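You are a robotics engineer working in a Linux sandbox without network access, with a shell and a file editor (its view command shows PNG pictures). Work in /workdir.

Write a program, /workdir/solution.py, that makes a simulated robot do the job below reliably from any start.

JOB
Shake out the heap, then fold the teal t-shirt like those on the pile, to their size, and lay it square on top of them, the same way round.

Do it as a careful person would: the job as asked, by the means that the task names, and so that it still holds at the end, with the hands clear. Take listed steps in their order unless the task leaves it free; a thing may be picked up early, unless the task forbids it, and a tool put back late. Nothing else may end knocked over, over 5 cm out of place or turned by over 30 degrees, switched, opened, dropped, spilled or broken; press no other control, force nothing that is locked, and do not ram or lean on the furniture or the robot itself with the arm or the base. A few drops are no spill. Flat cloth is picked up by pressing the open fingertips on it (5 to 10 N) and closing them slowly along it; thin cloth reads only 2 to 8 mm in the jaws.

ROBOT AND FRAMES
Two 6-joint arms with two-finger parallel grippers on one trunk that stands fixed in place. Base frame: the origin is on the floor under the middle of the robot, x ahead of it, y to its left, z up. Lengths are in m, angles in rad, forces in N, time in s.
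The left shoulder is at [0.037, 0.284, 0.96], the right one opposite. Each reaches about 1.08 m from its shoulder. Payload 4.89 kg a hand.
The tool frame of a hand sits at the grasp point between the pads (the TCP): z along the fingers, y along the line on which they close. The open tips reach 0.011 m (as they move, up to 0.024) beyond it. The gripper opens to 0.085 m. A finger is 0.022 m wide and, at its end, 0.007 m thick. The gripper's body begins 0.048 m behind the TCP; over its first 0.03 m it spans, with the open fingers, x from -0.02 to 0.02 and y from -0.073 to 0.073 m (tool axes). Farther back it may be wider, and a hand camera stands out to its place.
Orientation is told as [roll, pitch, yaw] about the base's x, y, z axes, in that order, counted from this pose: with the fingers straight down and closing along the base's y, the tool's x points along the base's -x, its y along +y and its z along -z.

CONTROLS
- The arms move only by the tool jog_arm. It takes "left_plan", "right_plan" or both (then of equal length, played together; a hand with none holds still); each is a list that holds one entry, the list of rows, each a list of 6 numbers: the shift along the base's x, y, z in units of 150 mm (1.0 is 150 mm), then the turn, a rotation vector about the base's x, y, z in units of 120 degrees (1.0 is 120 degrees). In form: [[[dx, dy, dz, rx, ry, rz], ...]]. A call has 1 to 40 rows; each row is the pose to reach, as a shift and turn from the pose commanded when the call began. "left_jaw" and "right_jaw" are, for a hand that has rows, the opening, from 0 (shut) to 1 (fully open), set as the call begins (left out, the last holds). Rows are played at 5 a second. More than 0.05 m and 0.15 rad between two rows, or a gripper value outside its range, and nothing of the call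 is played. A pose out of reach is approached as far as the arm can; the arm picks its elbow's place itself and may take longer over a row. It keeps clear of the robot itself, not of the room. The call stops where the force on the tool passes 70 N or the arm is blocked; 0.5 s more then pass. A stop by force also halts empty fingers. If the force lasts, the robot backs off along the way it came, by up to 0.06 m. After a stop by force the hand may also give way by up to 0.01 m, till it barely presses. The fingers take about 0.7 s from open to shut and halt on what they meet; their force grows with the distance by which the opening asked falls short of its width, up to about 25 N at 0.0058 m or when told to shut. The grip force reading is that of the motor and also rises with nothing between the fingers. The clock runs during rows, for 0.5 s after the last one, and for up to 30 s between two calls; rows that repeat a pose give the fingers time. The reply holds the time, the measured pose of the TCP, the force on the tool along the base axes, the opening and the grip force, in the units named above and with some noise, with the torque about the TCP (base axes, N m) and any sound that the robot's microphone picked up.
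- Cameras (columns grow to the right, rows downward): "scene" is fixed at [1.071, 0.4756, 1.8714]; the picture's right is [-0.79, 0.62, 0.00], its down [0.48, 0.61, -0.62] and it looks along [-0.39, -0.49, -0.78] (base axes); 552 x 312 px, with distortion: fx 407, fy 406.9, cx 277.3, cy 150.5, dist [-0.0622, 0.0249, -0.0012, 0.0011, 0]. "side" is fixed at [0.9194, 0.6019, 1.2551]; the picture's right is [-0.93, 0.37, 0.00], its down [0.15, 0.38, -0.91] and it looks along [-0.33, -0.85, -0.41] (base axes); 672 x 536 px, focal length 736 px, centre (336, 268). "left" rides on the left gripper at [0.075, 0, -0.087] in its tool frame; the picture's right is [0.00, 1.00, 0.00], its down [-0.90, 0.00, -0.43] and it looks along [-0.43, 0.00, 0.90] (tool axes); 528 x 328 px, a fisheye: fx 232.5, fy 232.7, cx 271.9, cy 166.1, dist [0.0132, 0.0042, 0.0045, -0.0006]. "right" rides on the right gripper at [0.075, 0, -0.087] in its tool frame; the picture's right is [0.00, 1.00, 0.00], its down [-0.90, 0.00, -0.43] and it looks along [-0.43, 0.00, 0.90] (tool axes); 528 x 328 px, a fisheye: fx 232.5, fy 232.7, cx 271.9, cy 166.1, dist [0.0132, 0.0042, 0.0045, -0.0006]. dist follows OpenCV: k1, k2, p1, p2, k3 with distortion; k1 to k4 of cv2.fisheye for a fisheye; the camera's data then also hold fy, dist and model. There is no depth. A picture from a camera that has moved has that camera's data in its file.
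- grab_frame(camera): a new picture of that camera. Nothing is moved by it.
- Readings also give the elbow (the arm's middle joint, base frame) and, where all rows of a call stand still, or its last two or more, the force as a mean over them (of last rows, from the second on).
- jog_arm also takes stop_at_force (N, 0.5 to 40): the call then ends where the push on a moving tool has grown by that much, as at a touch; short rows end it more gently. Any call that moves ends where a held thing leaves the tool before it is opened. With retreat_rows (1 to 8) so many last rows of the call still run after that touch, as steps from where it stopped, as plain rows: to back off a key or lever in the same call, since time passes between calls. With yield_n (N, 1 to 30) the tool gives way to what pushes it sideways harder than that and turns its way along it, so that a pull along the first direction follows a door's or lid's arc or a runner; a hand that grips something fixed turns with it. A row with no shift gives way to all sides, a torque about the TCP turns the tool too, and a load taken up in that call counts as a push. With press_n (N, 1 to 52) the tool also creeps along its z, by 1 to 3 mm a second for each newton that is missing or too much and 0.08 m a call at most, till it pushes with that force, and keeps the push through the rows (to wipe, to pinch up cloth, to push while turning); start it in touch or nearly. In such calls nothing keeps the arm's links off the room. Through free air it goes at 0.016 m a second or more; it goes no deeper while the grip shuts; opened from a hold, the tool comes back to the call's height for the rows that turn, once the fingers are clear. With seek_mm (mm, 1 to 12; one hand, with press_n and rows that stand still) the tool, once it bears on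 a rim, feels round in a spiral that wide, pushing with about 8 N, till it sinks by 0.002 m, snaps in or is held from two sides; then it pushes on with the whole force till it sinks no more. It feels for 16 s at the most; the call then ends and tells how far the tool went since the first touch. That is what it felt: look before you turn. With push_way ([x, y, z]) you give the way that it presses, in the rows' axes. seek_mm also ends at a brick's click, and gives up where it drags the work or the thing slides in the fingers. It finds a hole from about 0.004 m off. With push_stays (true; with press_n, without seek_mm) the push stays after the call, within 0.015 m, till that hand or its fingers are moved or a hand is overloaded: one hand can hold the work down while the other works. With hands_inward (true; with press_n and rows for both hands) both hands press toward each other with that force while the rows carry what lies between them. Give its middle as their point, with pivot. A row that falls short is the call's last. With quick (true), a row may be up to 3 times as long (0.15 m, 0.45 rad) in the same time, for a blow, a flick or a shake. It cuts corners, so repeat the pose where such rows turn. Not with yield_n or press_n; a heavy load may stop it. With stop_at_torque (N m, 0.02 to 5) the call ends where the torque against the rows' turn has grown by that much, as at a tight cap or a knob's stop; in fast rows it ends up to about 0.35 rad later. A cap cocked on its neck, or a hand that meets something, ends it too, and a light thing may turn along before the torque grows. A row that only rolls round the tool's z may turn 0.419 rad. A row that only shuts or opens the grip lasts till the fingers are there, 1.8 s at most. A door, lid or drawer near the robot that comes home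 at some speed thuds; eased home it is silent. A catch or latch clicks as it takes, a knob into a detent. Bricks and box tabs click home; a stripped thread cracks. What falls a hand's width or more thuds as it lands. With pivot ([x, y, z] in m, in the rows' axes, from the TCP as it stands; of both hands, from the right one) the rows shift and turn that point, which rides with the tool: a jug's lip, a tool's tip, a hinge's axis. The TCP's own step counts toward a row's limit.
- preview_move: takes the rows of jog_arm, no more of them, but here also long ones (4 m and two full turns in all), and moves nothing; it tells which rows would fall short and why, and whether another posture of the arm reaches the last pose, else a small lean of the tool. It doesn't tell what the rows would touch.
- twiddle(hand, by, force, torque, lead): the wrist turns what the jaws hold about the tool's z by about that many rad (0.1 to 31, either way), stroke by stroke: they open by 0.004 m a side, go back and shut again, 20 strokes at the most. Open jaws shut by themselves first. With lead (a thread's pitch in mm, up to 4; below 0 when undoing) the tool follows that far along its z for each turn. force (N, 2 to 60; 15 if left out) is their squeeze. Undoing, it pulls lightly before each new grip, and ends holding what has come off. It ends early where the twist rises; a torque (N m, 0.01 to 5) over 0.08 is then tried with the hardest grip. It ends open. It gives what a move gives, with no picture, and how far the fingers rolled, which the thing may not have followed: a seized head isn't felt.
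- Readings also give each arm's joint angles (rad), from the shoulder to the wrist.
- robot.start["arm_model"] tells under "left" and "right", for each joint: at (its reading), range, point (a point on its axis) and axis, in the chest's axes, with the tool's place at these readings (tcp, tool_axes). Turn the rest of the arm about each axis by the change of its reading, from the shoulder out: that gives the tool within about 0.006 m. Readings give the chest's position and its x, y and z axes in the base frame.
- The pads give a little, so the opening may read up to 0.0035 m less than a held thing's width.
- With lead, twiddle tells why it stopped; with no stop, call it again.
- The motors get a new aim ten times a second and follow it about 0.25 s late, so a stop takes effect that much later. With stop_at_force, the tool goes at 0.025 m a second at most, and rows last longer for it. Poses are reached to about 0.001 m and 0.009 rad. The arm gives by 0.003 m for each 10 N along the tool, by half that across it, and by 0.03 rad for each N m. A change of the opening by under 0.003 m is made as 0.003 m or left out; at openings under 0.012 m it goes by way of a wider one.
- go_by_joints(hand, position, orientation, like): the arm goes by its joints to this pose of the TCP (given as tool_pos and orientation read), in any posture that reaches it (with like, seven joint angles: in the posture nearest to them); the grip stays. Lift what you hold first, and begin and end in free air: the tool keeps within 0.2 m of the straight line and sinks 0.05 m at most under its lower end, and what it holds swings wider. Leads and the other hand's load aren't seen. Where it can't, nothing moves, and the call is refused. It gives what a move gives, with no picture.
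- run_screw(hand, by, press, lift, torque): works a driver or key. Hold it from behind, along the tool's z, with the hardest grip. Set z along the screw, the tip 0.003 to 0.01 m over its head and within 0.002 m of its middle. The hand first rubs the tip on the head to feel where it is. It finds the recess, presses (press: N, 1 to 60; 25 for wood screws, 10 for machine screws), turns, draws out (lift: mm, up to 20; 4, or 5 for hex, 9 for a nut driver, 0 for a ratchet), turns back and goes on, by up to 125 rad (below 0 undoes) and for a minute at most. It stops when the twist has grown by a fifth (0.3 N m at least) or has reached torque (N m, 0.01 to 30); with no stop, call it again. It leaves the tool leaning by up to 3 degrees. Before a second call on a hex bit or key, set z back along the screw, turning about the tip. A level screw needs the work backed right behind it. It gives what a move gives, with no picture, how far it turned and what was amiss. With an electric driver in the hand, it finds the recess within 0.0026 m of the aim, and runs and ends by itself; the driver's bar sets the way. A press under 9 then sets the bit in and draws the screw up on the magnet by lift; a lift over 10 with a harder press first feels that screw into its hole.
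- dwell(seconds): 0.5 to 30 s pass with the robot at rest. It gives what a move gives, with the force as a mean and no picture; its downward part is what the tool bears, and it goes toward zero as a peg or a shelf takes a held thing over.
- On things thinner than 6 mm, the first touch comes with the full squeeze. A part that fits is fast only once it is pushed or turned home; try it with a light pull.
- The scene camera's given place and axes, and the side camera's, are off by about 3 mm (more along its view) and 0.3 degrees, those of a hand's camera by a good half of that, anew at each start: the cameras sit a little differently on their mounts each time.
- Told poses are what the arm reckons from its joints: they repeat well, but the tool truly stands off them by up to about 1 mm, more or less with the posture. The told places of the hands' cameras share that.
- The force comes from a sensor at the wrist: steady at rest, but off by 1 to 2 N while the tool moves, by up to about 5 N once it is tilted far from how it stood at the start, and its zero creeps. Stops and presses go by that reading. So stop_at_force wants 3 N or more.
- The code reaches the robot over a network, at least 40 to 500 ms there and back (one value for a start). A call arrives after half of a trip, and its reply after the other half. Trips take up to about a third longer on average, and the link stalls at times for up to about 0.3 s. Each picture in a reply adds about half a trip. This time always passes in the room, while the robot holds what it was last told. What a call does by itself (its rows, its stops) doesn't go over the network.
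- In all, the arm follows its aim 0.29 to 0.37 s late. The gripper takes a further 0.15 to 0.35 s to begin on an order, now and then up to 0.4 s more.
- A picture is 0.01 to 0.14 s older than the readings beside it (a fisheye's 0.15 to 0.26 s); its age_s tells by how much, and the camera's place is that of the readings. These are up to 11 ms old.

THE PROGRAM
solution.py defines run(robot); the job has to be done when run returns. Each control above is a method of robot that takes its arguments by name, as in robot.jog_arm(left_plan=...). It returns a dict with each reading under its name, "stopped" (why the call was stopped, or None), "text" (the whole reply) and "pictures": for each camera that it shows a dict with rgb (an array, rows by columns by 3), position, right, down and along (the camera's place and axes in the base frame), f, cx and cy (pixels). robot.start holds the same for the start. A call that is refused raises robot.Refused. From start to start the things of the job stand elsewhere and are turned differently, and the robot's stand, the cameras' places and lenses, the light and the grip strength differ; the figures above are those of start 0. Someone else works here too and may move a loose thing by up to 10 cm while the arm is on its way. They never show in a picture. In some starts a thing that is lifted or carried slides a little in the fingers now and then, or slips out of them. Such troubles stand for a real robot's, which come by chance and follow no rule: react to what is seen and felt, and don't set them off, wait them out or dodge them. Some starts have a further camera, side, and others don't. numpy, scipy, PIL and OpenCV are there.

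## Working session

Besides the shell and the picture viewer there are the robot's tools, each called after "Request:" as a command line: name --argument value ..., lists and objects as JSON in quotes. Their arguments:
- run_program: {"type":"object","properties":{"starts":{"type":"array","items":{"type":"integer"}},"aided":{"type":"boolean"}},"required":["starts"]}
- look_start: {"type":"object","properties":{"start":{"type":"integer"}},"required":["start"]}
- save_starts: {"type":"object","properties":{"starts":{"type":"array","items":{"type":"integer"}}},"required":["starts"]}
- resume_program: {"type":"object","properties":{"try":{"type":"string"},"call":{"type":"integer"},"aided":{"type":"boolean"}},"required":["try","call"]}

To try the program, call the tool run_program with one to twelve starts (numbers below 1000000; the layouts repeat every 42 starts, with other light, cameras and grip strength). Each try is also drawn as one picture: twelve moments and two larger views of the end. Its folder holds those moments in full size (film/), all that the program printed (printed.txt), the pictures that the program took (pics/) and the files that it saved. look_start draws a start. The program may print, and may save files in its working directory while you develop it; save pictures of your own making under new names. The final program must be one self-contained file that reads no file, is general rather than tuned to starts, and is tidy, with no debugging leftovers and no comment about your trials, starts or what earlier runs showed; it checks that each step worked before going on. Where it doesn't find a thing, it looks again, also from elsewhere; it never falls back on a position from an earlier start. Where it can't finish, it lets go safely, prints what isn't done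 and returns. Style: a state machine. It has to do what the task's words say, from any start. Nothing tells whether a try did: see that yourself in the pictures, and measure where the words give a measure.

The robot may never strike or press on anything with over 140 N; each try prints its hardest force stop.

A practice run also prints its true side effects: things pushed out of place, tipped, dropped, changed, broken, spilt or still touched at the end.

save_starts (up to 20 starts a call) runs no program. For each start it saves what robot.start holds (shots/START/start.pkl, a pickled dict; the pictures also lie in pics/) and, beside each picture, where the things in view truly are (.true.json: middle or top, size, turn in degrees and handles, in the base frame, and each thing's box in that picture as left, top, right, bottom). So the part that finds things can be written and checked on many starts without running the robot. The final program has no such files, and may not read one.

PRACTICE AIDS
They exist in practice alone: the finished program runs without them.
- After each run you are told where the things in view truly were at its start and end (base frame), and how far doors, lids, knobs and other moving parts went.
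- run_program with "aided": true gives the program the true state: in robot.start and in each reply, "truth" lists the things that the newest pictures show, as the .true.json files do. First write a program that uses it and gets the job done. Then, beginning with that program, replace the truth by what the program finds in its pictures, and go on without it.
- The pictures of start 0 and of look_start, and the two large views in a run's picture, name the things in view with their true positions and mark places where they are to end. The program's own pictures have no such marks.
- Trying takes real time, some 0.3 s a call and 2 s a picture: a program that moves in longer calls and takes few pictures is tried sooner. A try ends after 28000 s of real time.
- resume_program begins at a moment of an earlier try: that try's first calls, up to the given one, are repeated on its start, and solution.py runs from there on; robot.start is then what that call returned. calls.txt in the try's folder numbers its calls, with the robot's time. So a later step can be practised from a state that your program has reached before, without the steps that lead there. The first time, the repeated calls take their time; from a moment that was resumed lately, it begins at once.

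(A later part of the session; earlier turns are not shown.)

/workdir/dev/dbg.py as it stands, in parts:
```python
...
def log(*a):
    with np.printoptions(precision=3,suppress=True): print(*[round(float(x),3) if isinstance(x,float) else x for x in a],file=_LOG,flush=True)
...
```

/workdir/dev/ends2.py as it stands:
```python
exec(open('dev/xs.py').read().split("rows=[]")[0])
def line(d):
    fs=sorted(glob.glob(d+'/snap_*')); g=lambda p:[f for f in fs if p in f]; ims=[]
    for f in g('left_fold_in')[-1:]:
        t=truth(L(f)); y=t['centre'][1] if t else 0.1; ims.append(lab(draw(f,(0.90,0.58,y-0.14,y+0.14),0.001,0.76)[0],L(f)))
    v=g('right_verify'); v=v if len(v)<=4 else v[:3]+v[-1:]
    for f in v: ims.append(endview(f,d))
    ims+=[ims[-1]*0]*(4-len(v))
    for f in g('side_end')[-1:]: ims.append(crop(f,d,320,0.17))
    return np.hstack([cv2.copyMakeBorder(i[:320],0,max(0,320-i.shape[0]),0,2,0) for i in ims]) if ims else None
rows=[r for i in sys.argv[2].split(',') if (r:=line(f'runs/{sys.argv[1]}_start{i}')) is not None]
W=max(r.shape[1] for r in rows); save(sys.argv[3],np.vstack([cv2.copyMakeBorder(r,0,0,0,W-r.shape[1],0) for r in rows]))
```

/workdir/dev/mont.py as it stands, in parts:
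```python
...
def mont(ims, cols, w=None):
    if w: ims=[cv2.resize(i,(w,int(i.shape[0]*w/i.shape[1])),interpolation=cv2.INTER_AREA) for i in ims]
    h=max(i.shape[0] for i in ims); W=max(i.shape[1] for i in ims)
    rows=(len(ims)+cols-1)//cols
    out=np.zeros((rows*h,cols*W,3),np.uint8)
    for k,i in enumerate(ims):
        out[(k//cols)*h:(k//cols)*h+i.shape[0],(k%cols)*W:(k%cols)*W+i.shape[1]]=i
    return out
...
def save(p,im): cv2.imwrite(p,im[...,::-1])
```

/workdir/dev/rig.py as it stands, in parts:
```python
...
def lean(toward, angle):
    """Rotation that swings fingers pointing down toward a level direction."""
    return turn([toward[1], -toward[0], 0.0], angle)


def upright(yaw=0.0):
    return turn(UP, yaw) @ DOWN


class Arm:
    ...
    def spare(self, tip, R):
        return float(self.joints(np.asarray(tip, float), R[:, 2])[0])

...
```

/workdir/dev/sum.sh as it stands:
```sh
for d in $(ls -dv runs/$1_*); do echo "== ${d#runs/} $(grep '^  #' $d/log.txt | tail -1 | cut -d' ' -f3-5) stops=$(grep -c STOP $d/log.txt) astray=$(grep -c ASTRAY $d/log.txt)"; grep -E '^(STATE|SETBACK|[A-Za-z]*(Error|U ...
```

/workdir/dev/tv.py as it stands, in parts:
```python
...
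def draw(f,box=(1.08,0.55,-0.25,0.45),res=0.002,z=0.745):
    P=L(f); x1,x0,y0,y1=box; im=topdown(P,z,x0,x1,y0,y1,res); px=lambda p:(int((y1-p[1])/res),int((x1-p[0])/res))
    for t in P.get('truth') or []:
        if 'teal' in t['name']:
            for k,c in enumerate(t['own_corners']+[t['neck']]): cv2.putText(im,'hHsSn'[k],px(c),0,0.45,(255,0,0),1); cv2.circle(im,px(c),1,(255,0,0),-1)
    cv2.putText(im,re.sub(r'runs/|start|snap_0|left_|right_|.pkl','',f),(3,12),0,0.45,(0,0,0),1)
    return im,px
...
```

Request:
run_program --starts '[0,1,13,16,17,20,25,26,33,39,40,41]' --aided true

```text
start 0: the program ran to its end; ended at 338 s after 145 calls; force stops 0; side effects: none; picture: runs/014_start0/film.png
truly, at the start (base frame, m): teal t-shirt middle [0.796, -0.017, 0.77], its own corners (two of the hem, then the upper outer ends) [[0.725, -0.025, 0.742], [0.78, -0.019, 0.741], [0.832, -0.119, 0.741], [0.736, 0.058, 0.741]], the middle of its top edge [0.883, -0.044, 0.744], 20% lying open; folded orange t-shirt middle [0.897, -0.364, 0.771], turned -96.0 degrees; folded blue t-shirt middle [0.907, -0.367, 0.75], turned -99.0 degrees
truly, at the end (base frame, m): teal t-shirt middle [0.887, -0.36, 0.798], its own corners (two of the hem, then the upper outer ends) [[0.987, -0.329, 0.799], [0.958, -0.405, 0.795], [0.926, -0.313, 0.8], [0.925, -0.417, 0.809]], the middle of its top edge [0.992, -0.371, 0.783], 26% lying open

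start 1: the program ran to its end; ended at 382 s after 182 calls; force stops 0; side effects: none; picture: runs/014_start1/film.png
truly, at the start (base frame, m): teal t-shirt middle [0.778, -0.043, 0.77], its own corners (two of the hem, then the upper outer ends) [[0.849, -0.035, 0.742], [0.794, -0.041, 0.741], [0.742, 0.059, 0.741], [0.838, -0.118, 0.741]], the middle of its top edge [0.691, -0.016, 0.744], 20% lying open; folded orange t-shirt middle [0.819, -0.297, 0.771], turned -119.0 degrees
truly, at the end (base frame, m): teal t-shirt middle [0.814, -0.309, 0.797], its own corners (two of the hem, then the upper outer ends) [[0.906, -0.318, 0.787], [0.853, -0.397, 0.789], [0.876, -0.294, 0.799], [0.818, -0.371, 0.794]], the middle of its top edge [0.927, -0.356, 0.783], 27% lying open

start 13: the program ran to its end; ended at 389 s after 176 calls; force stops 0; side effects: none; picture: runs/014_start13/film.png
truly, at the start (base frame, m): teal t-shirt middle [0.778, -0.043, 0.77], its own corners (two of the hem, then the upper outer ends) [[0.849, -0.035, 0.742], [0.794, -0.041, 0.741], [0.742, 0.059, 0.741], [0.838, -0.118, 0.741]], the middle of its top edge [0.691, -0.016, 0.744], 20% lying open
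truly, at the end (base frame, m): teal t-shirt middle [0.857, -0.394, 0.796], its own corners (two of the hem, then the upper outer ends) [[0.898, -0.318, 0.788], [0.921, -0.395, 0.79], [0.885, -0.327, 0.796], [0.892, -0.434, 0.8]], the middle of its top edge [0.987, -0.355, 0.781], 29% lying open

start 16: the program ran to its end; ended at 376 s after 171 calls; force stops 0; side effects: none; picture: runs/014_start16/film.png
truly, at the start (base frame, m): teal t-shirt middle [0.778, -0.042, 0.77], its own corners (two of the hem, then the upper outer ends) [[0.849, -0.034, 0.742], [0.794, -0.041, 0.741], [0.742, 0.059, 0.741], [0.838, -0.118, 0.741]], the middle of its top edge [0.691, -0.016, 0.744], 20% lying open
truly, at the end (base frame, m): teal t-shirt middle [0.832, -0.4, 0.795], its own corners (two of the hem, then the upper outer ends) [[0.904, -0.303, 0.793], [0.927, -0.417, 0.789], [0.855, -0.341, 0.801], [0.878, -0.439, 0.803]], the middle of its top edge [0.937, -0.365, 0.788], 27% lying open

start 17: the program ran to its end; ended at 276 s after 133 calls; force stops 0; side effects: none; picture: runs/014_start17/film.png
truly, at the start (base frame, m): teal t-shirt middle [0.796, -0.017, 0.77], its own corners (two of the hem, then the upper outer ends) [[0.725, -0.025, 0.742], [0.78, -0.019, 0.741], [0.832, -0.119, 0.741], [0.736, 0.058, 0.741]], the middle of its top edge [0.883, -0.044, 0.744], 20% lying open
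truly, at the end (base frame, m): teal t-shirt middle [0.872, -0.405, 0.797], its own corners (two of the hem, then the upper outer ends) [[0.948, -0.329, 0.796], [0.96, -0.436, 0.795], [0.893, -0.355, 0.796], [0.923, -0.431, 0.804]], the middle of its top edge [0.979, -0.366, 0.783], 27% lying open

start 20: the program ran to its end; ended at 370 s after 193 calls; force stops 0; side effects: none; picture: runs/014_start20/film.png
truly, at the start (base frame, m): teal t-shirt middle [0.796, -0.017, 0.77], its own corners (two of the hem, then the upper outer ends) [[0.725, -0.025, 0.742], [0.78, -0.018, 0.741], [0.832, -0.119, 0.741], [0.736, 0.058, 0.741]], the middle of its top edge [0.883, -0.044, 0.744], 20% lying open; folded orange t-shirt middle [0.926, -0.358, 0.771], turned -70.0 degrees
truly, at the end (base frame, m): teal t-shirt middle [0.895, -0.368, 0.796], its own corners (two of the hem, then the upper outer ends) [[0.954, -0.307, 0.787], [0.989, -0.386, 0.784], [0.913, -0.359, 0.787], [0.955, -0.394, 0.802]], the middle of its top edge [1.01, -0.325, 0.788], 27% lying open

start 25: the program ran to its end; ended at 389 s after 188 calls; force stops 0; side effects: none; picture: runs/014_start25/film.png
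truly, at the start (base frame, m): teal t-shirt middle [0.778, -0.043, 0.77], its own corners (two of the hem, then the upper outer ends) [[0.849, -0.035, 0.742], [0.794, -0.041, 0.741], [0.742, 0.059, 0.741], [0.838, -0.118, 0.741]], the middle of its top edge [0.691, -0.016, 0.744], 20% lying open
truly, at the end (base frame, m): teal t-shirt middle [0.96, -0.358, 0.795], its own corners (two of the hem, then the upper outer ends) [[1.013, -0.292, 0.793], [1.042, -0.356, 0.788], [0.977, -0.287, 0.802], [0.999, -0.39, 0.796]], the middle of its top edge [1.071, -0.287, 0.783], 29% lying open

start 26: the program ran to its end; ended at 424 s after 184 calls; force stops 0; side effects: none; picture: runs/014_start26/film.png
truly, at the start (base frame, m): teal t-shirt middle [0.796, -0.017, 0.77], its own corners (two of the hem, then the upper outer ends) [[0.725, -0.025, 0.742], [0.78, -0.018, 0.741], [0.832, -0.119, 0.741], [0.736, 0.058, 0.741]], the middle of its top edge [0.883, -0.044, 0.744], 20% lying open; folded orange t-shirt middle [0.825, -0.406, 0.771], turned -70.0 degrees; folded blue t-shirt middle [0.833, -0.397, 0.75], turned -72.0 degrees
truly, at the end (base frame, m): teal t-shirt middle [0.805, -0.41, 0.795], its own corners (two of the hem, then the upper outer ends) [[0.891, -0.338, 0.79], [0.91, -0.401, 0.795], [0.816, -0.377, 0.8], [0.846, -0.44, 0.794]], the middle of its top edge [0.904, -0.376, 0.783], 27% lying open

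start 33: the program ran to its end; ended at 268 s after 141 calls; force stops 0; side effects: none; picture: runs/014_start33/film.png
truly, at the start (base frame, m): teal t-shirt middle [0.778, -0.042, 0.77], its own corners (two of the hem, then the upper outer ends) [[0.849, -0.034, 0.742], [0.794, -0.041, 0.741], [0.742, 0.059, 0.741], [0.838, -0.118, 0.741]], the middle of its top edge [0.691, -0.016, 0.744], 20% lying open; folded orange t-shirt middle [0.773, -0.426, 0.771], turned -90.0 degrees; folded blue t-shirt middle [0.783, -0.423, 0.75], turned -92.0 degrees
truly, at the end (base frame, m): teal t-shirt middle [0.753, -0.433, 0.797], its own corners (two of the hem, then the upper outer ends) [[0.844, -0.358, 0.792], [0.809, -0.473, 0.783], [0.816, -0.41, 0.792], [0.765, -0.469, 0.797]], the middle of its top edge [0.871, -0.468, 0.787], 28% lying open

start 39: the program ran to its end; ended at 267 s after 147 calls; force stops 0; side effects: none; picture: runs/014_start39/film.png
truly, at the start (base frame, m): teal t-shirt middle [0.778, -0.043, 0.77], its own corners (two of the hem, then the upper outer ends) [[0.849, -0.035, 0.742], [0.794, -0.041, 0.741], [0.742, 0.059, 0.741], [0.838, -0.118, 0.741]], the middle of its top edge [0.691, -0.016, 0.744], 20% lying open; folded orange t-shirt middle [0.771, -0.414, 0.771], turned -84.0 degrees; folded blue t-shirt middle [0.783, -0.406, 0.75], turned -87.0 degrees
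truly, at the end (base frame, m): teal t-shirt middle [0.757, -0.412, 0.795], its own corners (two of the hem, then the upper outer ends) [[0.851, -0.371, 0.794], [0.85, -0.487, 0.783], [0.794, -0.374, 0.801], [0.787, -0.435, 0.786]], the middle of its top edge [0.873, -0.395, 0.792], 30% lying open

start 40: the program ran to its end; ended at 261 s after 126 calls; force stops 1, the hardest at 70 N; side effects: none; picture: runs/014_start40/film.png
truly, at the start (base frame, m): teal t-shirt middle [0.796, -0.017, 0.77], its own corners (two of the hem, then the upper outer ends) [[0.725, -0.025, 0.742], [0.78, -0.019, 0.741], [0.832, -0.119, 0.741], [0.736, 0.058, 0.741]], the middle of its top edge [0.883, -0.044, 0.744], 20% lying open
truly, at the end (base frame, m): teal t-shirt middle [0.878, -0.313, 0.797], its own corners (two of the hem, then the upper outer ends) [[0.968, -0.252, 0.798], [0.962, -0.327, 0.801], [0.884, -0.25, 0.8], [0.93, -0.354, 0.794]], the middle of its top edge [0.986, -0.283, 0.783], 26% lying open

start 41: the program ran to its end; ended at 338 s after 176 calls; force stops 0; side effects: none; picture: runs/014_start41/film.png
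truly, at the start (base frame, m): teal t-shirt middle [0.778, -0.042, 0.77], its own corners (two of the hem, then the upper outer ends) [[0.849, -0.034, 0.742], [0.794, -0.041, 0.741], [0.742, 0.059, 0.741], [0.838, -0.118, 0.741]], the middle of its top edge [0.691, -0.016, 0.744], 20% lying open
truly, at the end (base frame, m): teal t-shirt middle [0.857, -0.325, 0.795], its own corners (two of the hem, then the upper outer ends) [[0.94, -0.244, 0.795], [0.945, -0.38, 0.788], [0.886, -0.285, 0.807], [0.877, -0.371, 0.787]], the middle of its top edge [0.982, -0.308, 0.783], 29% lying open
```

```bash
cd /workdir && bash dev/sum.sh 014 | sed 's/verify [0-9]*;//g' | cut -c1-330; cat > dev/rep.sh <<'EOF'
for d in $(ls -dv runs/$1_*); do echo "== ${d#runs/} $(grep -m1 '^{' $d/log.txt | tr -d "' " | cut -c1-170)"; grep -E '^(hem grip|fold grip|packet|regrip|faults|strip)' $d/log.txt | sed 's/ \[[ 0-9-].*//' | cut -c1-110 | tr '\n' ';'; echo; grep '^placed' $d/log.txt | sed -n '1p;$p' | sed 's/placed//;s/  */ /g;s/0\.0/.0/g'; done
EOF
bash dev/rep.sh 014; grep -B3 -A2 '70 N\|STOP' runs/014_start40/log.txt | grep -v snap | cut -c1-220 | tail -14; python3 dev/ends2.py 014 0,1,40,41,33,39 view/t.png; python3 dev/ends2.py 014 13,16,17,20,25,26 view/t2.png
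```

```text
== 014_start0 #143 t=337.3 real=2071 stops=1 astray=5
survey 0;SO 37;SP 84;HS 112;HS 140;HS 166;HS 192;fold_side 219;fold_side 239;HALF 257;place 276;tidy 316;
== 014_start1 #180 t=381.6 real=2230 stops=2 astray=5
survey 0;SO 32;SP 77;SO 102;SP 122;HS 147;HS 172;HS 197;fold_side 224;fold_side 242;HALF 257;HALF 272;place 293;place 312;tidy 346;tidy 363;
== 014_start13 #174 t=388.0 real=1978 stops=1 astray=7
survey 0;SO 39;SP 66;HS 97;fold_side 127;fold_side 148;HALF 167;place 189;place 213;tidy 256;tidy 279;tidy 293;tidy 308;tidy 330;tidy 344;tidy 359;tidy 373;
== 014_start16 #169 t=375.5 real=2194 stops=1 astray=4
survey 0;SO 35;SP 78;HS 106;HS 136;HS 164;HS 194;fold_side 221;fold_side 241;HALF 258;place 277;tidy 318;tidy 337;tidy 356;
== 014_start17 #131 t=275.0 real=1765 stops=1 astray=6
survey 0;SO 37;SP 79;HS 105;HS 132;fold_side 157;fold_side 176;HALF 192;place 210;tidy 244;tidy 263;
== 014_start20 #191 t=369.2 real=2202 stops=0 astray=6
survey 0;SO 35;SP 77;HS 103;HS 127;fold_side 152;fold_side 171;HALF 186;place 205;place 228;tidy 262;tidy 281;tidy 293;tidy 304;tidy 322;tidy 334;tidy 346;tidy 357;
== 014_start25 #186 t=387.7 real=2158 stops=0 astray=6
survey 0;SO 37;SP 82;HS 109;fold_side 138;fold_side 158;HALF 176;place 195;place 221;tidy 262;tidy 283;tidy 303;tidy 315;tidy 328;tidy 349;tidy 362;tidy 374;
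== 014_start26 #182 t=423.1 real=2524 stops=2 astray=5
survey 0;SO 38;SP 63;SO 88;SP 109;HS 136;SO 165;SP 186;HS 212;HS 237;HS 262;HS 286;fold_side 313;fold_side 332;HALF 348;place 369;tidy 404;
== 014_start33 #139 t=267.9 real=1643 stops=1 astray=7
survey 0;SO 33;SP 57;HS 82;fold_side 107;fold_side 125;HALF 142;place 160;place 178;tidy 214;tidy 232;tidy 250;
== 014_start39 #145 t=266.3 real=1581 stops=1 astray=6
survey 0;SO 33;SP 57;HS 81;fold_side 106;fold_side 124;HALF 139;place 156;tidy 191;tidy 209;tidy 220;tidy 237;tidy 255;
== 014_start40 #124 t=261.0 real=1682 stops=2 astray=7
survey 0;SO 32;SP 52;HS 79;HS 105;!a hand stopped short;PD 109;HS 114;!a pinch closed on nothing;PD 124;HS 129;fold_side 153;fold_side 172;HALF 188;place 207;tidy 242;
== 014_start41 #174 t=337.8 real=2037 stops=0 astray=6
survey 0;SO 32;SP 78;HS 104;fold_side 130;fold_side 149;HALF 165;place 183;place 203;tidy 239;tidy 257;tidy 269;tidy 280;tidy 292;tidy 303;tidy 314;tidy 326;
== 014_start0 {}
strip 0.426 0.177 0.007 0.986;hem grip 5.2 4.0;packet 0.214 0.182 0.004 0.956;fold grip 8.5 0.0;faults [];
 [-.013 -.002 .008 -.002] 0.215 0.172 bulge .01 fill 0.94 yaw .008 fold .013 sides .014 crease 0.17775556
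 [ .003 -.003 -.002 -.002] 0.22 0.175 bulge .004 fill 0.959 yaw .025 fold .011 sides .004 crease .050364688
== 014_start1 {FOLD_TIP:0.3,HEM_SPREAD:0.006,INSET:0.045}
strip 0.422 0.174 0.006 0.993;hem grip 4.0 2.4;regrip 0.419 0.175 0.004;hem grip 4.4 3.6;packet 0.217 0.18 0.002 0.948;fold grip 4.4 0.0;regrip 0.217 0.176 0.002;fold grip 7.2 0.0;faults [];
 [-.011 -.005 .014 -.004] 0.224 0.165 bulge .009 fill 0.943 yaw -.053 fold .009 sides .012 crease 0.29224563
 [ .002 -.001 .014 -.006] 0.234 0.177 bulge .003 fill 0.93 yaw .01 fold .009 sides .007 crease .079423
== 014_start13 {HEM_DEEP:0.006,HEM_OPEN:0.04,HEM_TIP:0.1,HEM_SETTLE:6,HEM_SWING:0.27}
strip 0.422 0.181 0.004 0.978;hem grip 2.9 4.3;packet 0.219 0.18 0.005 0.967;fold grip 6.5 0.48;regrip 0.216 0.179 0.004;fold grip 10.0 0.51;faults [];
 [ .002 -.001 .009 .001] 0.229 0.165 bulge .012 fill 0.921 yaw -.03 fold .009 sides .028 crease 0.19002077
 [ .008 -.001 .011 .002] 0.238 0.185 bulge .003 fill 0.923 yaw -.004 fold .011 sides .016 crease 0.109981894
== 014_start16 {PREROLL:0.7,INSET:0.045}
strip 0.425 0.177 0.003 0.99;hem grip 4.0 2.9;packet 0.218 0.182 0.002 0.953;fold grip 7.9 0.39;faults [];
 [-.012 0. .013 .002] 0.223 0.184 bulge .006 fill 0.903 yaw .003 fold .014 sides .016 crease 0.2768331
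 [ .003 -.001 .003 .003] 0.227 0.188 bulge .001 fill 0.926 yaw .0 fold .015 sides .005 crease 0.10588608
== 014_start17 {DEEP:0.032,FOLD_OPEN:0.082,GATHER:0.035,HEM_SPREAD:0.006}
strip 0.428 0.171 0.007 0.984;hem grip 5.5 3.5;packet 0.216 0.176 0.012 0.969;fold grip 7.2 0.57;faults [];
 [-0. -.003 .005 .008] 0.226 0.177 bulge .004 fill 0.93 yaw -0.128 fold .012 sides .012 crease 0.115196094
 [ .013 -.002 -.002 .003] 0.226 0.181 bulge .003 fill 0.955 yaw -.08 fold .008 sides .005 crease .043107208
== 014_start20 {HEM_DEEP:0.006,HEM_OPEN:0.04,HEM_TIP:0.1,HEM_SETTLE:6,HEM_SWING:0.27,INSET:0.045}
strip 0.425 0.166 0.003 0.996;hem grip 4.8 4.1;packet 0.215 0.172 0.003 0.96;fold grip 6.9 0.39;regrip 0.216 0.168 0.003;fold grip 10.4 0.33;faults ["its edges are off the pile's", 'it is creased'];
 [ .015 -.006 -.006 -.001] 0.225 0.171 bulge .006 fill 0.933 yaw .076 fold .016 sides .011 crease 0.27085257
 [ .02 -.007 -.007 -0. ] 0.232 0.169 bulge .009 fill 0.971 yaw .001 fold .005 sides .011 crease 0.16869782
== 014_start25 {DEEP:0.032,FOLD_OPEN:0.082,GATHER:0.035,PREROLL:0.7}
strip 0.422 0.178 0.002 0.984;hem grip 3.2 2.9;packet 0.22 0.179 0.002 0.958;fold grip 6.8 0.57;regrip 0.219 0.178 0.002;fold grip 7.2 0.54;faults ['it is not square', 'it is creased'];
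 [.002 0. .011 .006] 0.233 0.171 bulge .012 fill 0.92 yaw -.021 fold .007 sides .028 crease 0.13491845
 [ .013 -0. .011 .006] 0.244 0.183 bulge .009 fill 0.912 yaw -.031 fold .011 sides .022 crease 0.13727386
== 014_start26 {PREROLL:0.7,HEM_SPREAD:0.006,INSET:0.045}
strip 0.424 0.178 0.01 0.992;hem grip 4.4 3.9;packet 0.212 0.188 0.004 0.941;fold grip 8.3 0.54;faults [];
 [-.005 0. -.005 .006] 0.21 0.184 bulge .007 fill 0.942 yaw .025 fold .01 sides .006 crease .0843155
 [ .007 -.002 -.008 .006] 0.218 0.187 bulge .002 fill 0.944 yaw -.0 fold .008 sides .003 crease .060869265
== 014_start33 {PREROLL:0.0,HEM_DEEP:0.006,HEM_OPEN:0.04,HEM_TIP:0.1,HEM_SETTLE:6,HEM_SWING:0.27}
strip 0.425 0.18 0.006 0.969;hem grip 3.2 3.6;packet 0.222 0.184 0.002 0.948;fold grip 4.4 0.18;regrip 0.219 0.182 0.002;fold grip 7.2 0.15;faults ['it is creased'];
 [.005 0. .003 .002] 0.228 0.179 bulge .006 fill 0.854 yaw -.005 fold .015 sides .023 crease 0.17050144
 [.013 .005 .004 .005] 0.235 0.186 bulge .005 fill 0.914 yaw -.008 fold .015 sides .009 crease 0.24527963
== 014_start39 {DEEP:0.032,FOLD_OPEN:0.082,GATHER:0.035,INSET:0.045}
strip 0.424 0.18 0.006 0.986;hem grip 3.7 3.9;packet 0.218 0.196 0.003 0.945;fold grip 7.1 0.21;faults ["its edges are off the pile's", "its size is not the pile's", 'it is creased'];
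 [-.001 .017 .001 .004] 0.216 0.2 bulge .004 fill 0.909 yaw -0.103 fold .024 sides .02 crease 0.56755805
 [.005 .019 .003 .008] 0.228 0.206 bulge .003 fill 0.914 yaw -.089 fold .019 sides .017 crease 0.56766903
== 014_start40 {HEM_SPREAD:0.006}
strip 0.428 0.17 0.003 0.991;hem grip 5.2 3.2;packet 0.211 0.176 0.001 0.964;fold grip 7.5 0.12;faults [];
 [ 0. -.005 -0. -.003] 0.218 0.169 bulge .01 fill 0.941 yaw -.032 fold .014 sides .011 crease .07599623
 [ .011 -.006 -.005 -.004] 0.225 0.174 bulge .004 fill 0.951 yaw -.02 fold .008 sides .006 crease .07662243
== 014_start41 {DEEP:0.032,FOLD_OPEN:0.082,GATHER:0.035,HEM_DEEP:0.006,HEM_OPEN:0.04,HEM_TIP:0.1,HEM_SETTLE:6,HEM_SWING:0.27,INSET:0.045}
strip 0.425 0.176 0.003 0.971;hem grip 2.7 3.6;packet 0.221 0.189 0.002 0.939;fold grip 5.2 0.0;regrip 0.217 0.187 0.004;fold grip 8.4 0.0;faults ["its edges are off the pile's", 'it is not square'];
 [ .021 .008 -.011 -.002] 0.229 0.183 bulge .01 fill 0.89 yaw 0.111 fold .015 sides .033 crease 0.14188425
 [ .019 .011 .003 -.001] 0.24 0.189 bulge .006 fill 0.916 yaw .069 fold .011 sides .03 crease 0.10786248
  #26 t=57.4 real=260 n=3 press_n r:[0.757 0.121 0.741] w=40.0 F=[0.0, 0.5, 2.6]  
  #27 t=59.0 real=276 n=1 press_n right_jaw r:[0.757 0.121 0.742] w=3.2 F=[0.6, 1.8, 4.5]  
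  #28 t=62.2 real=305 n=12 l:[0.495 0.328 1.099] w=2.9 F=[0.2, -0.6, -0.8] r:[ 0.495 -0.074  1.099] w=3.2 F=[0.2, 0.6, -0.3]  
  #29 t=64.5 real=319 n=9 stop_at_force l:[0.495 0.347 1.099] w=2.9 F=[0.1, -2.0, -0.6] r:[ 0.496 -0.094  1.099] w=3.2 F=[0.5, 2.1, -0.3] ('ASTRAY', ['left', 'right'], [array([0.496, 0.36 , 1.101]), array([ 0.496, -0.106
  #30 t=65.5 real=328 n=1 l:[0.496 0.342 1.099] w=2.9 F=[0.7, -0.6, -0.5] r:[ 0.495 -0.087  1.099] w=3.2 F=[-0.1, 1.1, 0.5]  
  #31 t=68.8 real=369 n=8 quick r:[ 0.495 -0.087  1.099] w=3.2 F=[0.0, 1.9, -0.1] l:[0.495 0.342 1.099] w=2.9 F=[0.2, -1.1, -0.5]  
--
inspect 0.087 0.127 46.88 [0.716 0.261 0.773 0.221]
STATE hang_by_side 105.6
  #48 t=109.5 real=655 n=13 left_jaw right_jaw l:[0.615 0.087 0.755] w=40.3 F=[0.2, 0.3, 0.0] r:[ 0.826 -0.188  0.758] w=40.3 F=[-1.6, 0.9, 4.7]  STOP stopped in row 13 (right hand): the force on the tool passed its limi
SETBACK a hand stopped short
STATE put_down 109.5
```

View /workdir/view/t.png

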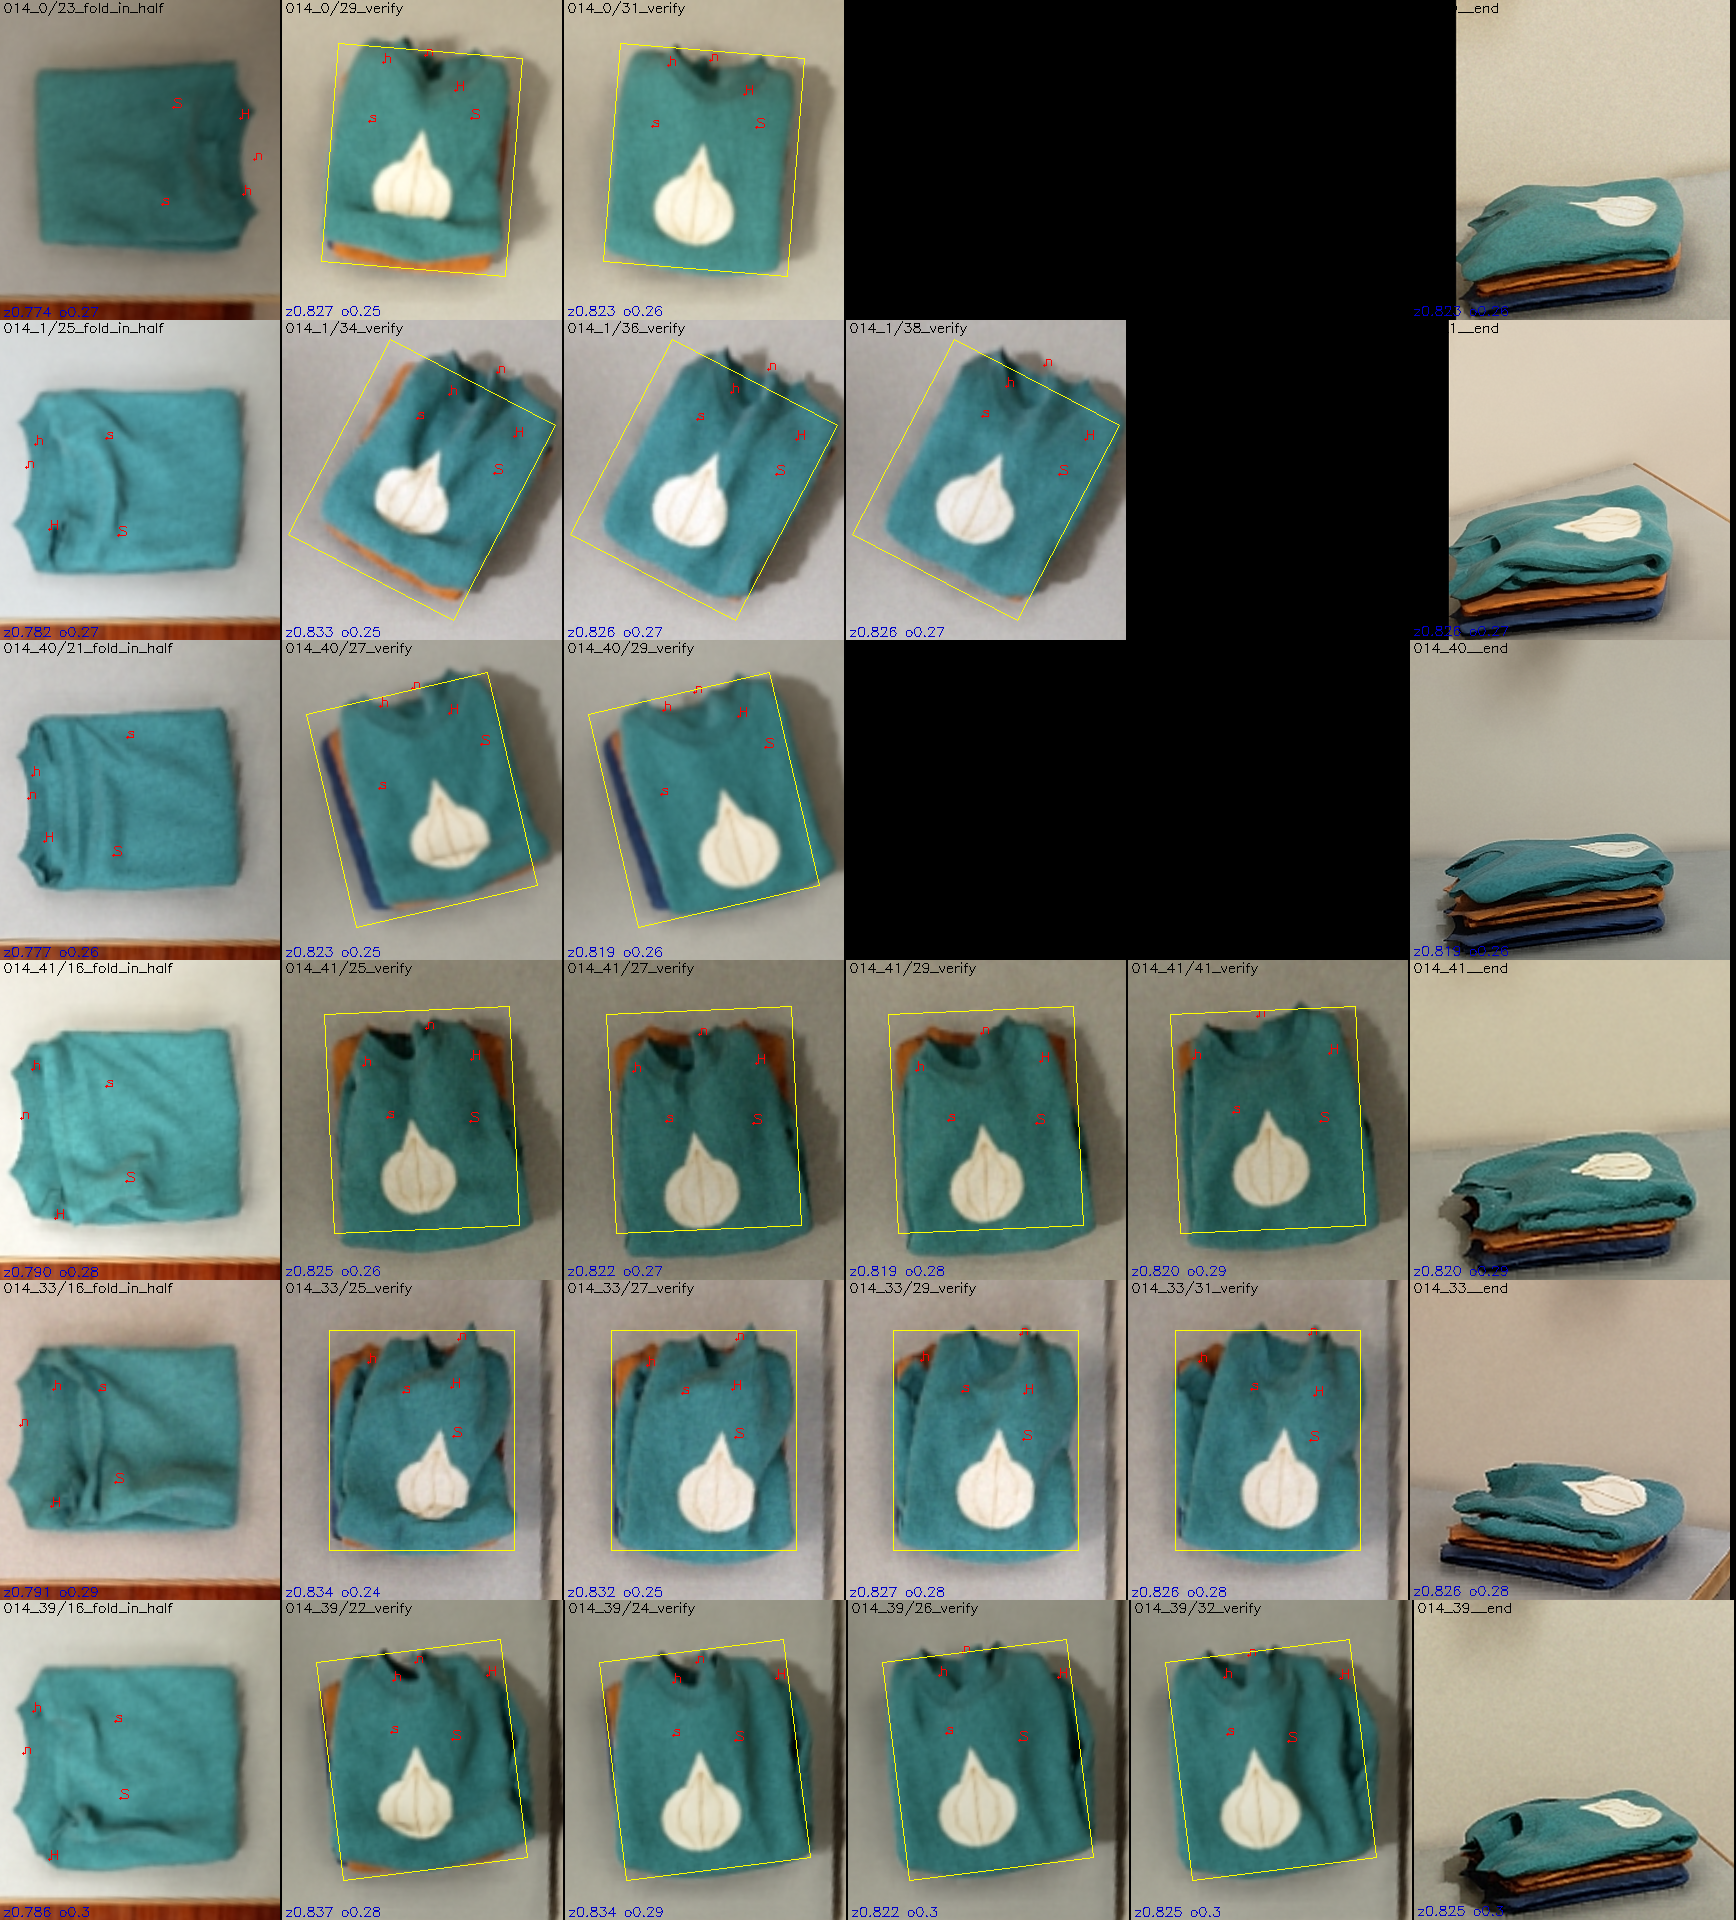

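View /workdir/view/t2.png

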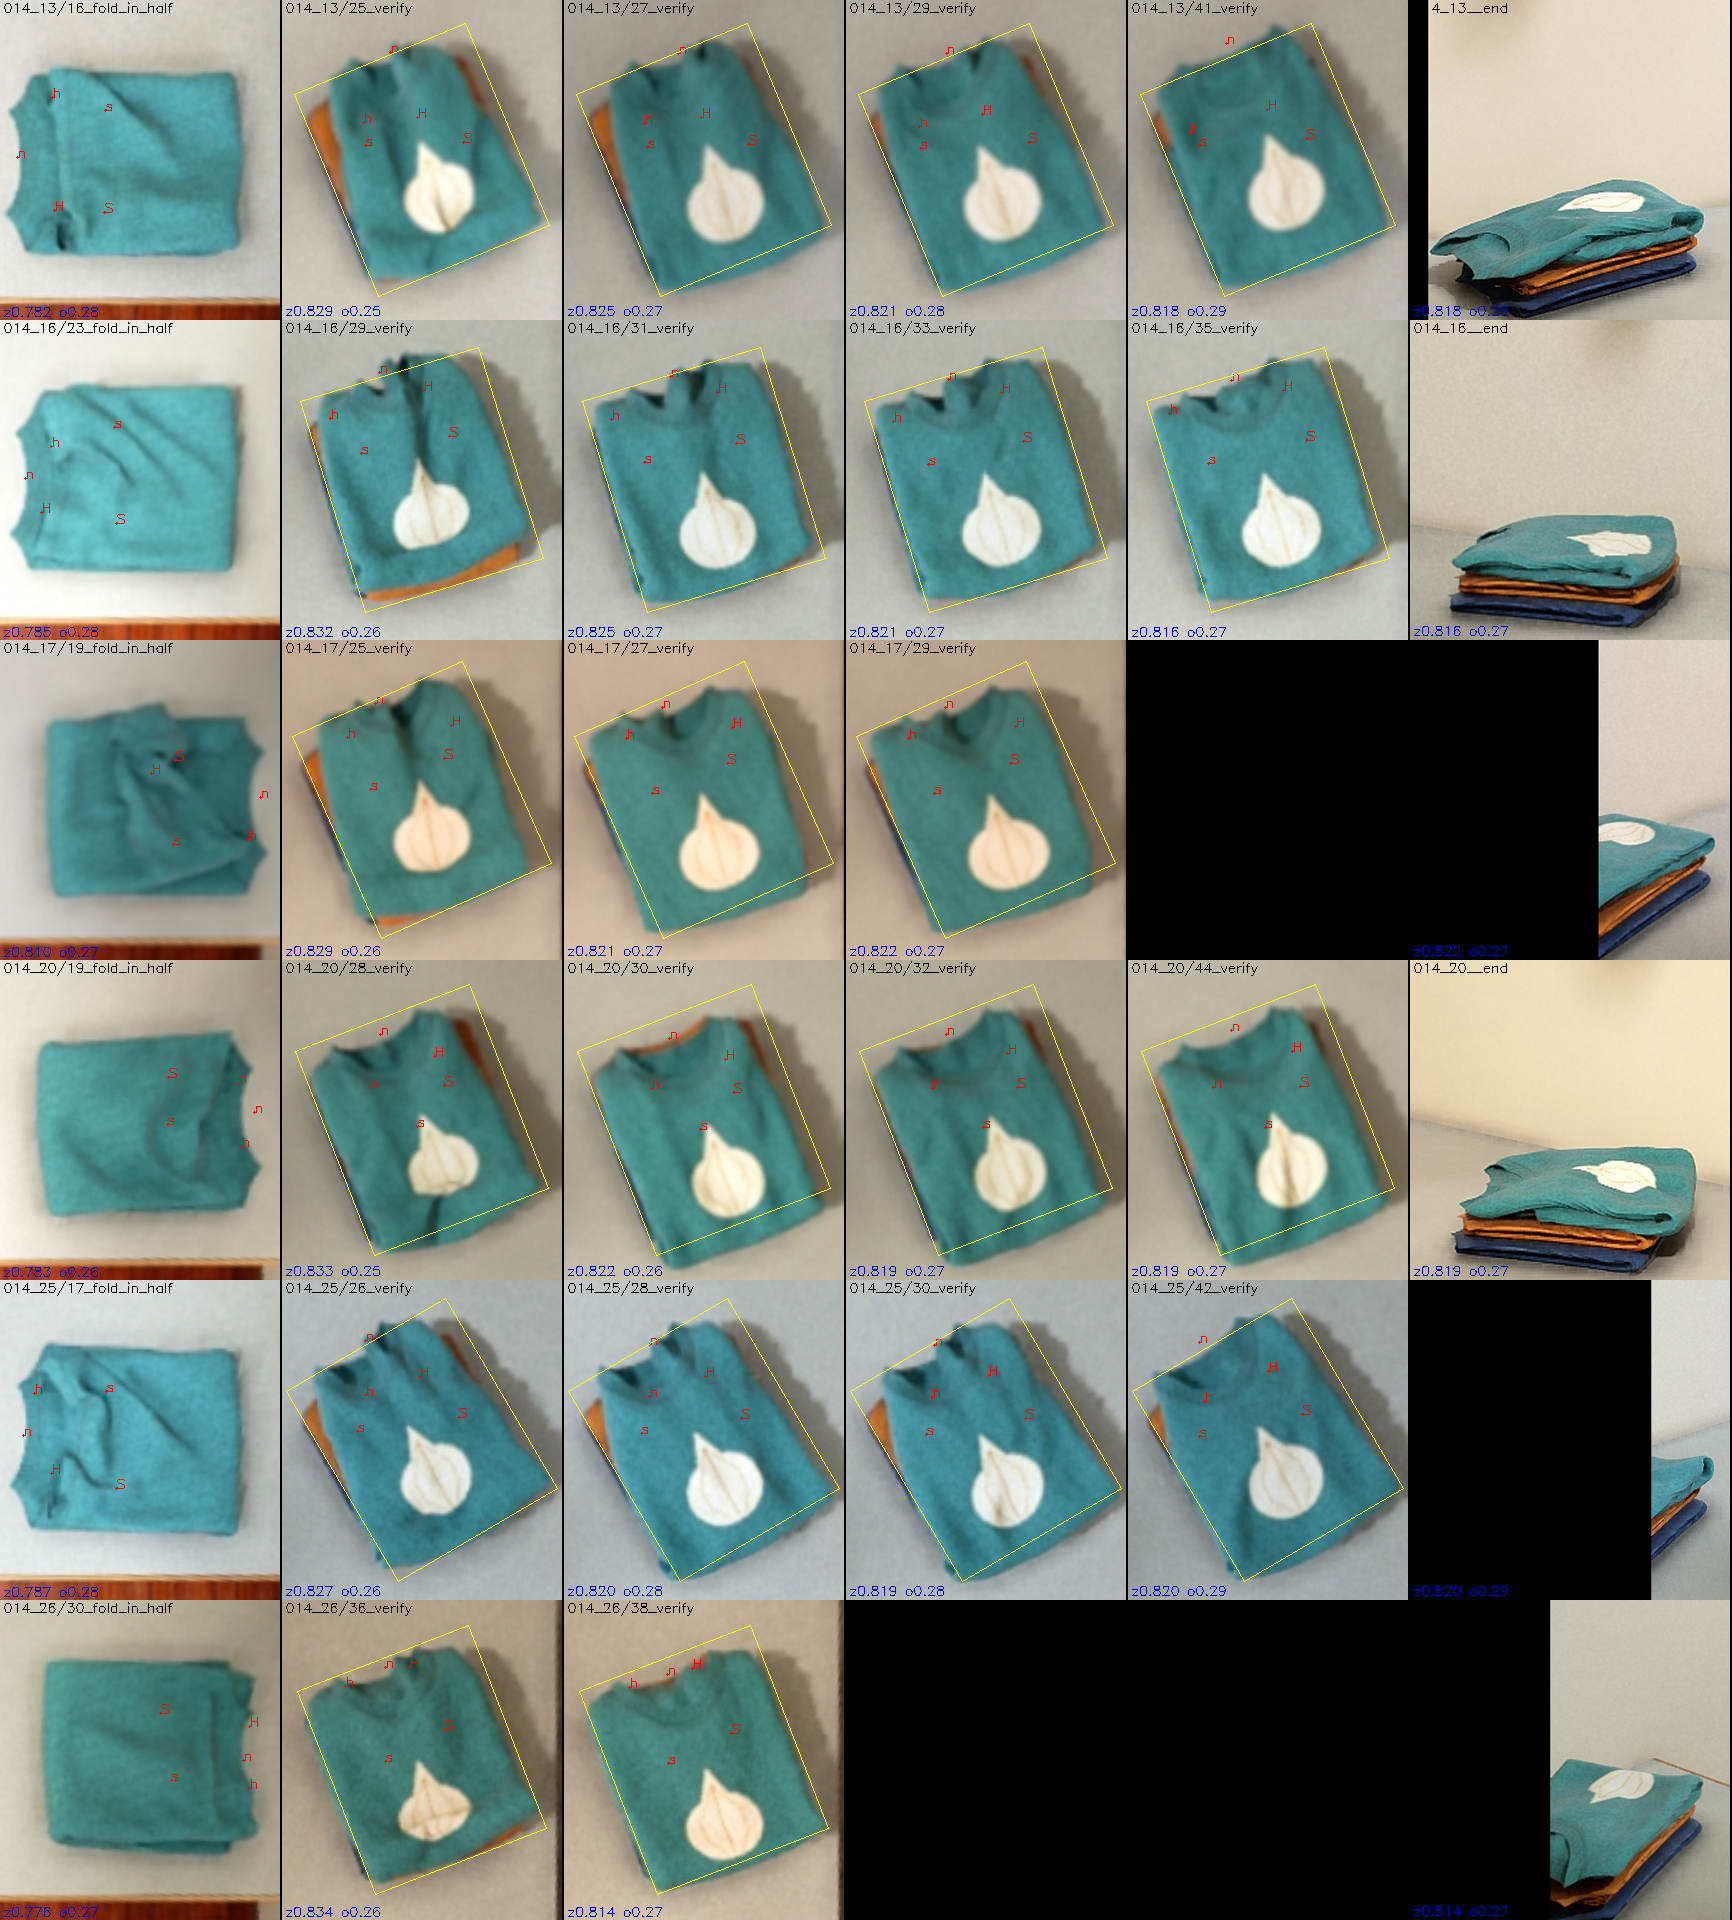

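```bash
cd /workdir && grep -E '^survey|^watch' runs/014_start40/log.txt runs/014_start1/log.txt | cut -c1-160; sed -n '/STATE hang_by_side 105/,/STATE hang_by_side 129/p' runs/014_start40/log.txt | grep -v snap | cut -c1-250; python3 - <<'EOF'
exec(open('dev/xs.py').read().split("rows=[]")[0])
ims=[]
for f in sorted(glob.glob('runs/014_start40/snap_*right_*')):
    P=L(f); o=[t for t in P['truth'] or [] if 'folded' in t['name']]
    if o: print(f[-28:],[(t['centre'],t['yaw']) for t in o])
    if 'inspect' in f or 'place' in f or 'survey' in f: ims.append(draw(f,(1.1,0.55,-0.45,0.3),0.002,0.755)[0])
for f in sorted(glob.glob('runs/014_start1/snap_*right_*')):
    if 'place' in f or 'survey' in f: ims.append(draw(f,(1.1,0.55,-0.45,0.3),0.002,0.755)[0])
save('view/t.png',mont(ims,5))
s=pickle.load(open('shots/0/start.pkl','rb')); A=Arm('left',s)
for y in (-0.25,-0.2,-0.15,-0.1,-0.05,0): print(y,[round(A.spare(np.array([0.785,y,0.745]),lean([0,1],t)@upright()),3) for t in (0,0.1,0.18)])
A=Arm('right',s)
for y in (0.2,0.25,0.3,0.35,0.4): print(y,[round(A.spare(np.array([0.645,y,0.745]),lean([1,0],0.5)@lean([0,-1],t)@upright()),3) for t in (0,0.1,0.18)])
EOF
```

```text
runs/014_start40/log.txt:survey 0.741 0.778 [ 0.878 -0.293] 13.0 0.219 0.186 0.089
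runs/014_start40/log.txt:watch (array([-0.004,  0.001]), np.float64(0.22106538775591994), np.float64(0.1847469651561066), 0.00872664625997166)
runs/014_start1/log.txt:survey 0.742 0.779 [ 0.812 -0.298] -27.5 0.219 0.186 0.095
runs/014_start1/log.txt:watch (array([0.001, 0.001]), np.float64(0.22168708051253047), np.float64(0.18378876296878485), -0.008726646259971549)
STATE hang_by_side 105.6
  #48 t=109.5 real=655 n=13 left_jaw right_jaw l:[0.615 0.087 0.755] w=40.3 F=[0.2, 0.3, 0.0] r:[ 0.826 -0.188  0.758] w=40.3 F=[-1.6, 0.9, 4.7]  STOP stopped in row 13 (right hand): the force on the tool passed its limit at 70 N (the readin
SETBACK a hand stopped short
STATE put_down 109.5
  #49 t=111.0 real=658 n=1 left_jaw right_jaw l:[0.615 0.088 0.755] w=45.5 F=[0.4, 0.5, -0.1] r:[ 0.826 -0.188  0.758] w=45.2 F=[-0.3, 1.3, 3.6]  
STATE inspect 111.0
  #50 t=114.6 real=662 n=14 left_jaw right_jaw l:[0.7   0.233 1.202] w=60.3 F=[0.4, 0.9, -0.8] r:[ 0.7   -0.058  1.201] w=60.3 F=[0.6, 0.5, -0.6]  
inspect 0.077 0.127 46.64 [0.669 0.258 0.708 0.221]
STATE hang_by_side 114.6
  #53 t=118.4 real=671 n=13 left_jaw right_jaw l:[0.614 0.088 0.746] w=40.3 F=[0.0, 0.0, 0.0] r:[ 0.826 -0.189  0.755] w=43.2 F=[-4.9, -5.4, 20.6]  
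  #54 t=119.8 real=683 n=3 press_n l:[0.614 0.088 0.741] w=40.3 F=[-0.2, 0.6, 2.4] r:[ 0.825 -0.186  0.755] w=42.3 F=[-3.3, -1.4, 8.1]  
  #55 t=122.4 real=705 n=1 press_n left_jaw right_jaw l:[0.615 0.088 0.742] w=2.9 F=[-0.6, 0.8, 6.6] r:[ 0.825 -0.185  0.752] w=0.0 F=[-0.8, 1.2, 5.3]  
  #56 t=124.4 real=720 n=1 left_jaw right_jaw l:[0.615 0.088 0.742] w=44.4 F=[-0.2, 0.4, 0.2] r:[ 0.825 -0.185  0.752] w=45.5 F=[-0.1, 0.6, 0.7]  
SETBACK a pinch closed on nothing
STATE put_down 124.4
  #57 t=125.4 real=726 n=1 left_jaw right_jaw l:[0.615 0.088 0.742] w=44.4 F=[-0.4, 0.5, 0.2] r:[ 0.825 -0.185  0.752] w=45.5 F=[-0.1, 0.6, 0.6]  
STATE inspect 125.4
  #58 t=129.2 real=733 n=15 left_jaw right_jaw l:[0.699 0.222 1.198] w=60.3 F=[0.5, 0.8, -0.7] r:[ 0.699 -0.069  1.199] w=60.3 F=[0.5, 0.1, -0.1]  
inspect 0.087 0.127 47.24 [0.671 0.223 1.441 0.257]
STATE hang_by_side 129.2
-0.25 [-0.062, -0.081, -0.097]
-0.2 [-0.029, -0.047, -0.062]
-0.15 [0.003, -0.014, -0.028]
-0.1 [0.033, 0.017, 0.004]
-0.05 [0.062, 0.047, 0.034]
0 [0.088, 0.074, 0.063]
0.2 [0.151, 0.132, 0.115]
0.25 [0.11, 0.09, 0.074]
0.3 [0.069, 0.048, 0.031]
0.35 [0.026, 0.005, -0.012]
0.4 [-0.017, -0.039, -0.057]
```

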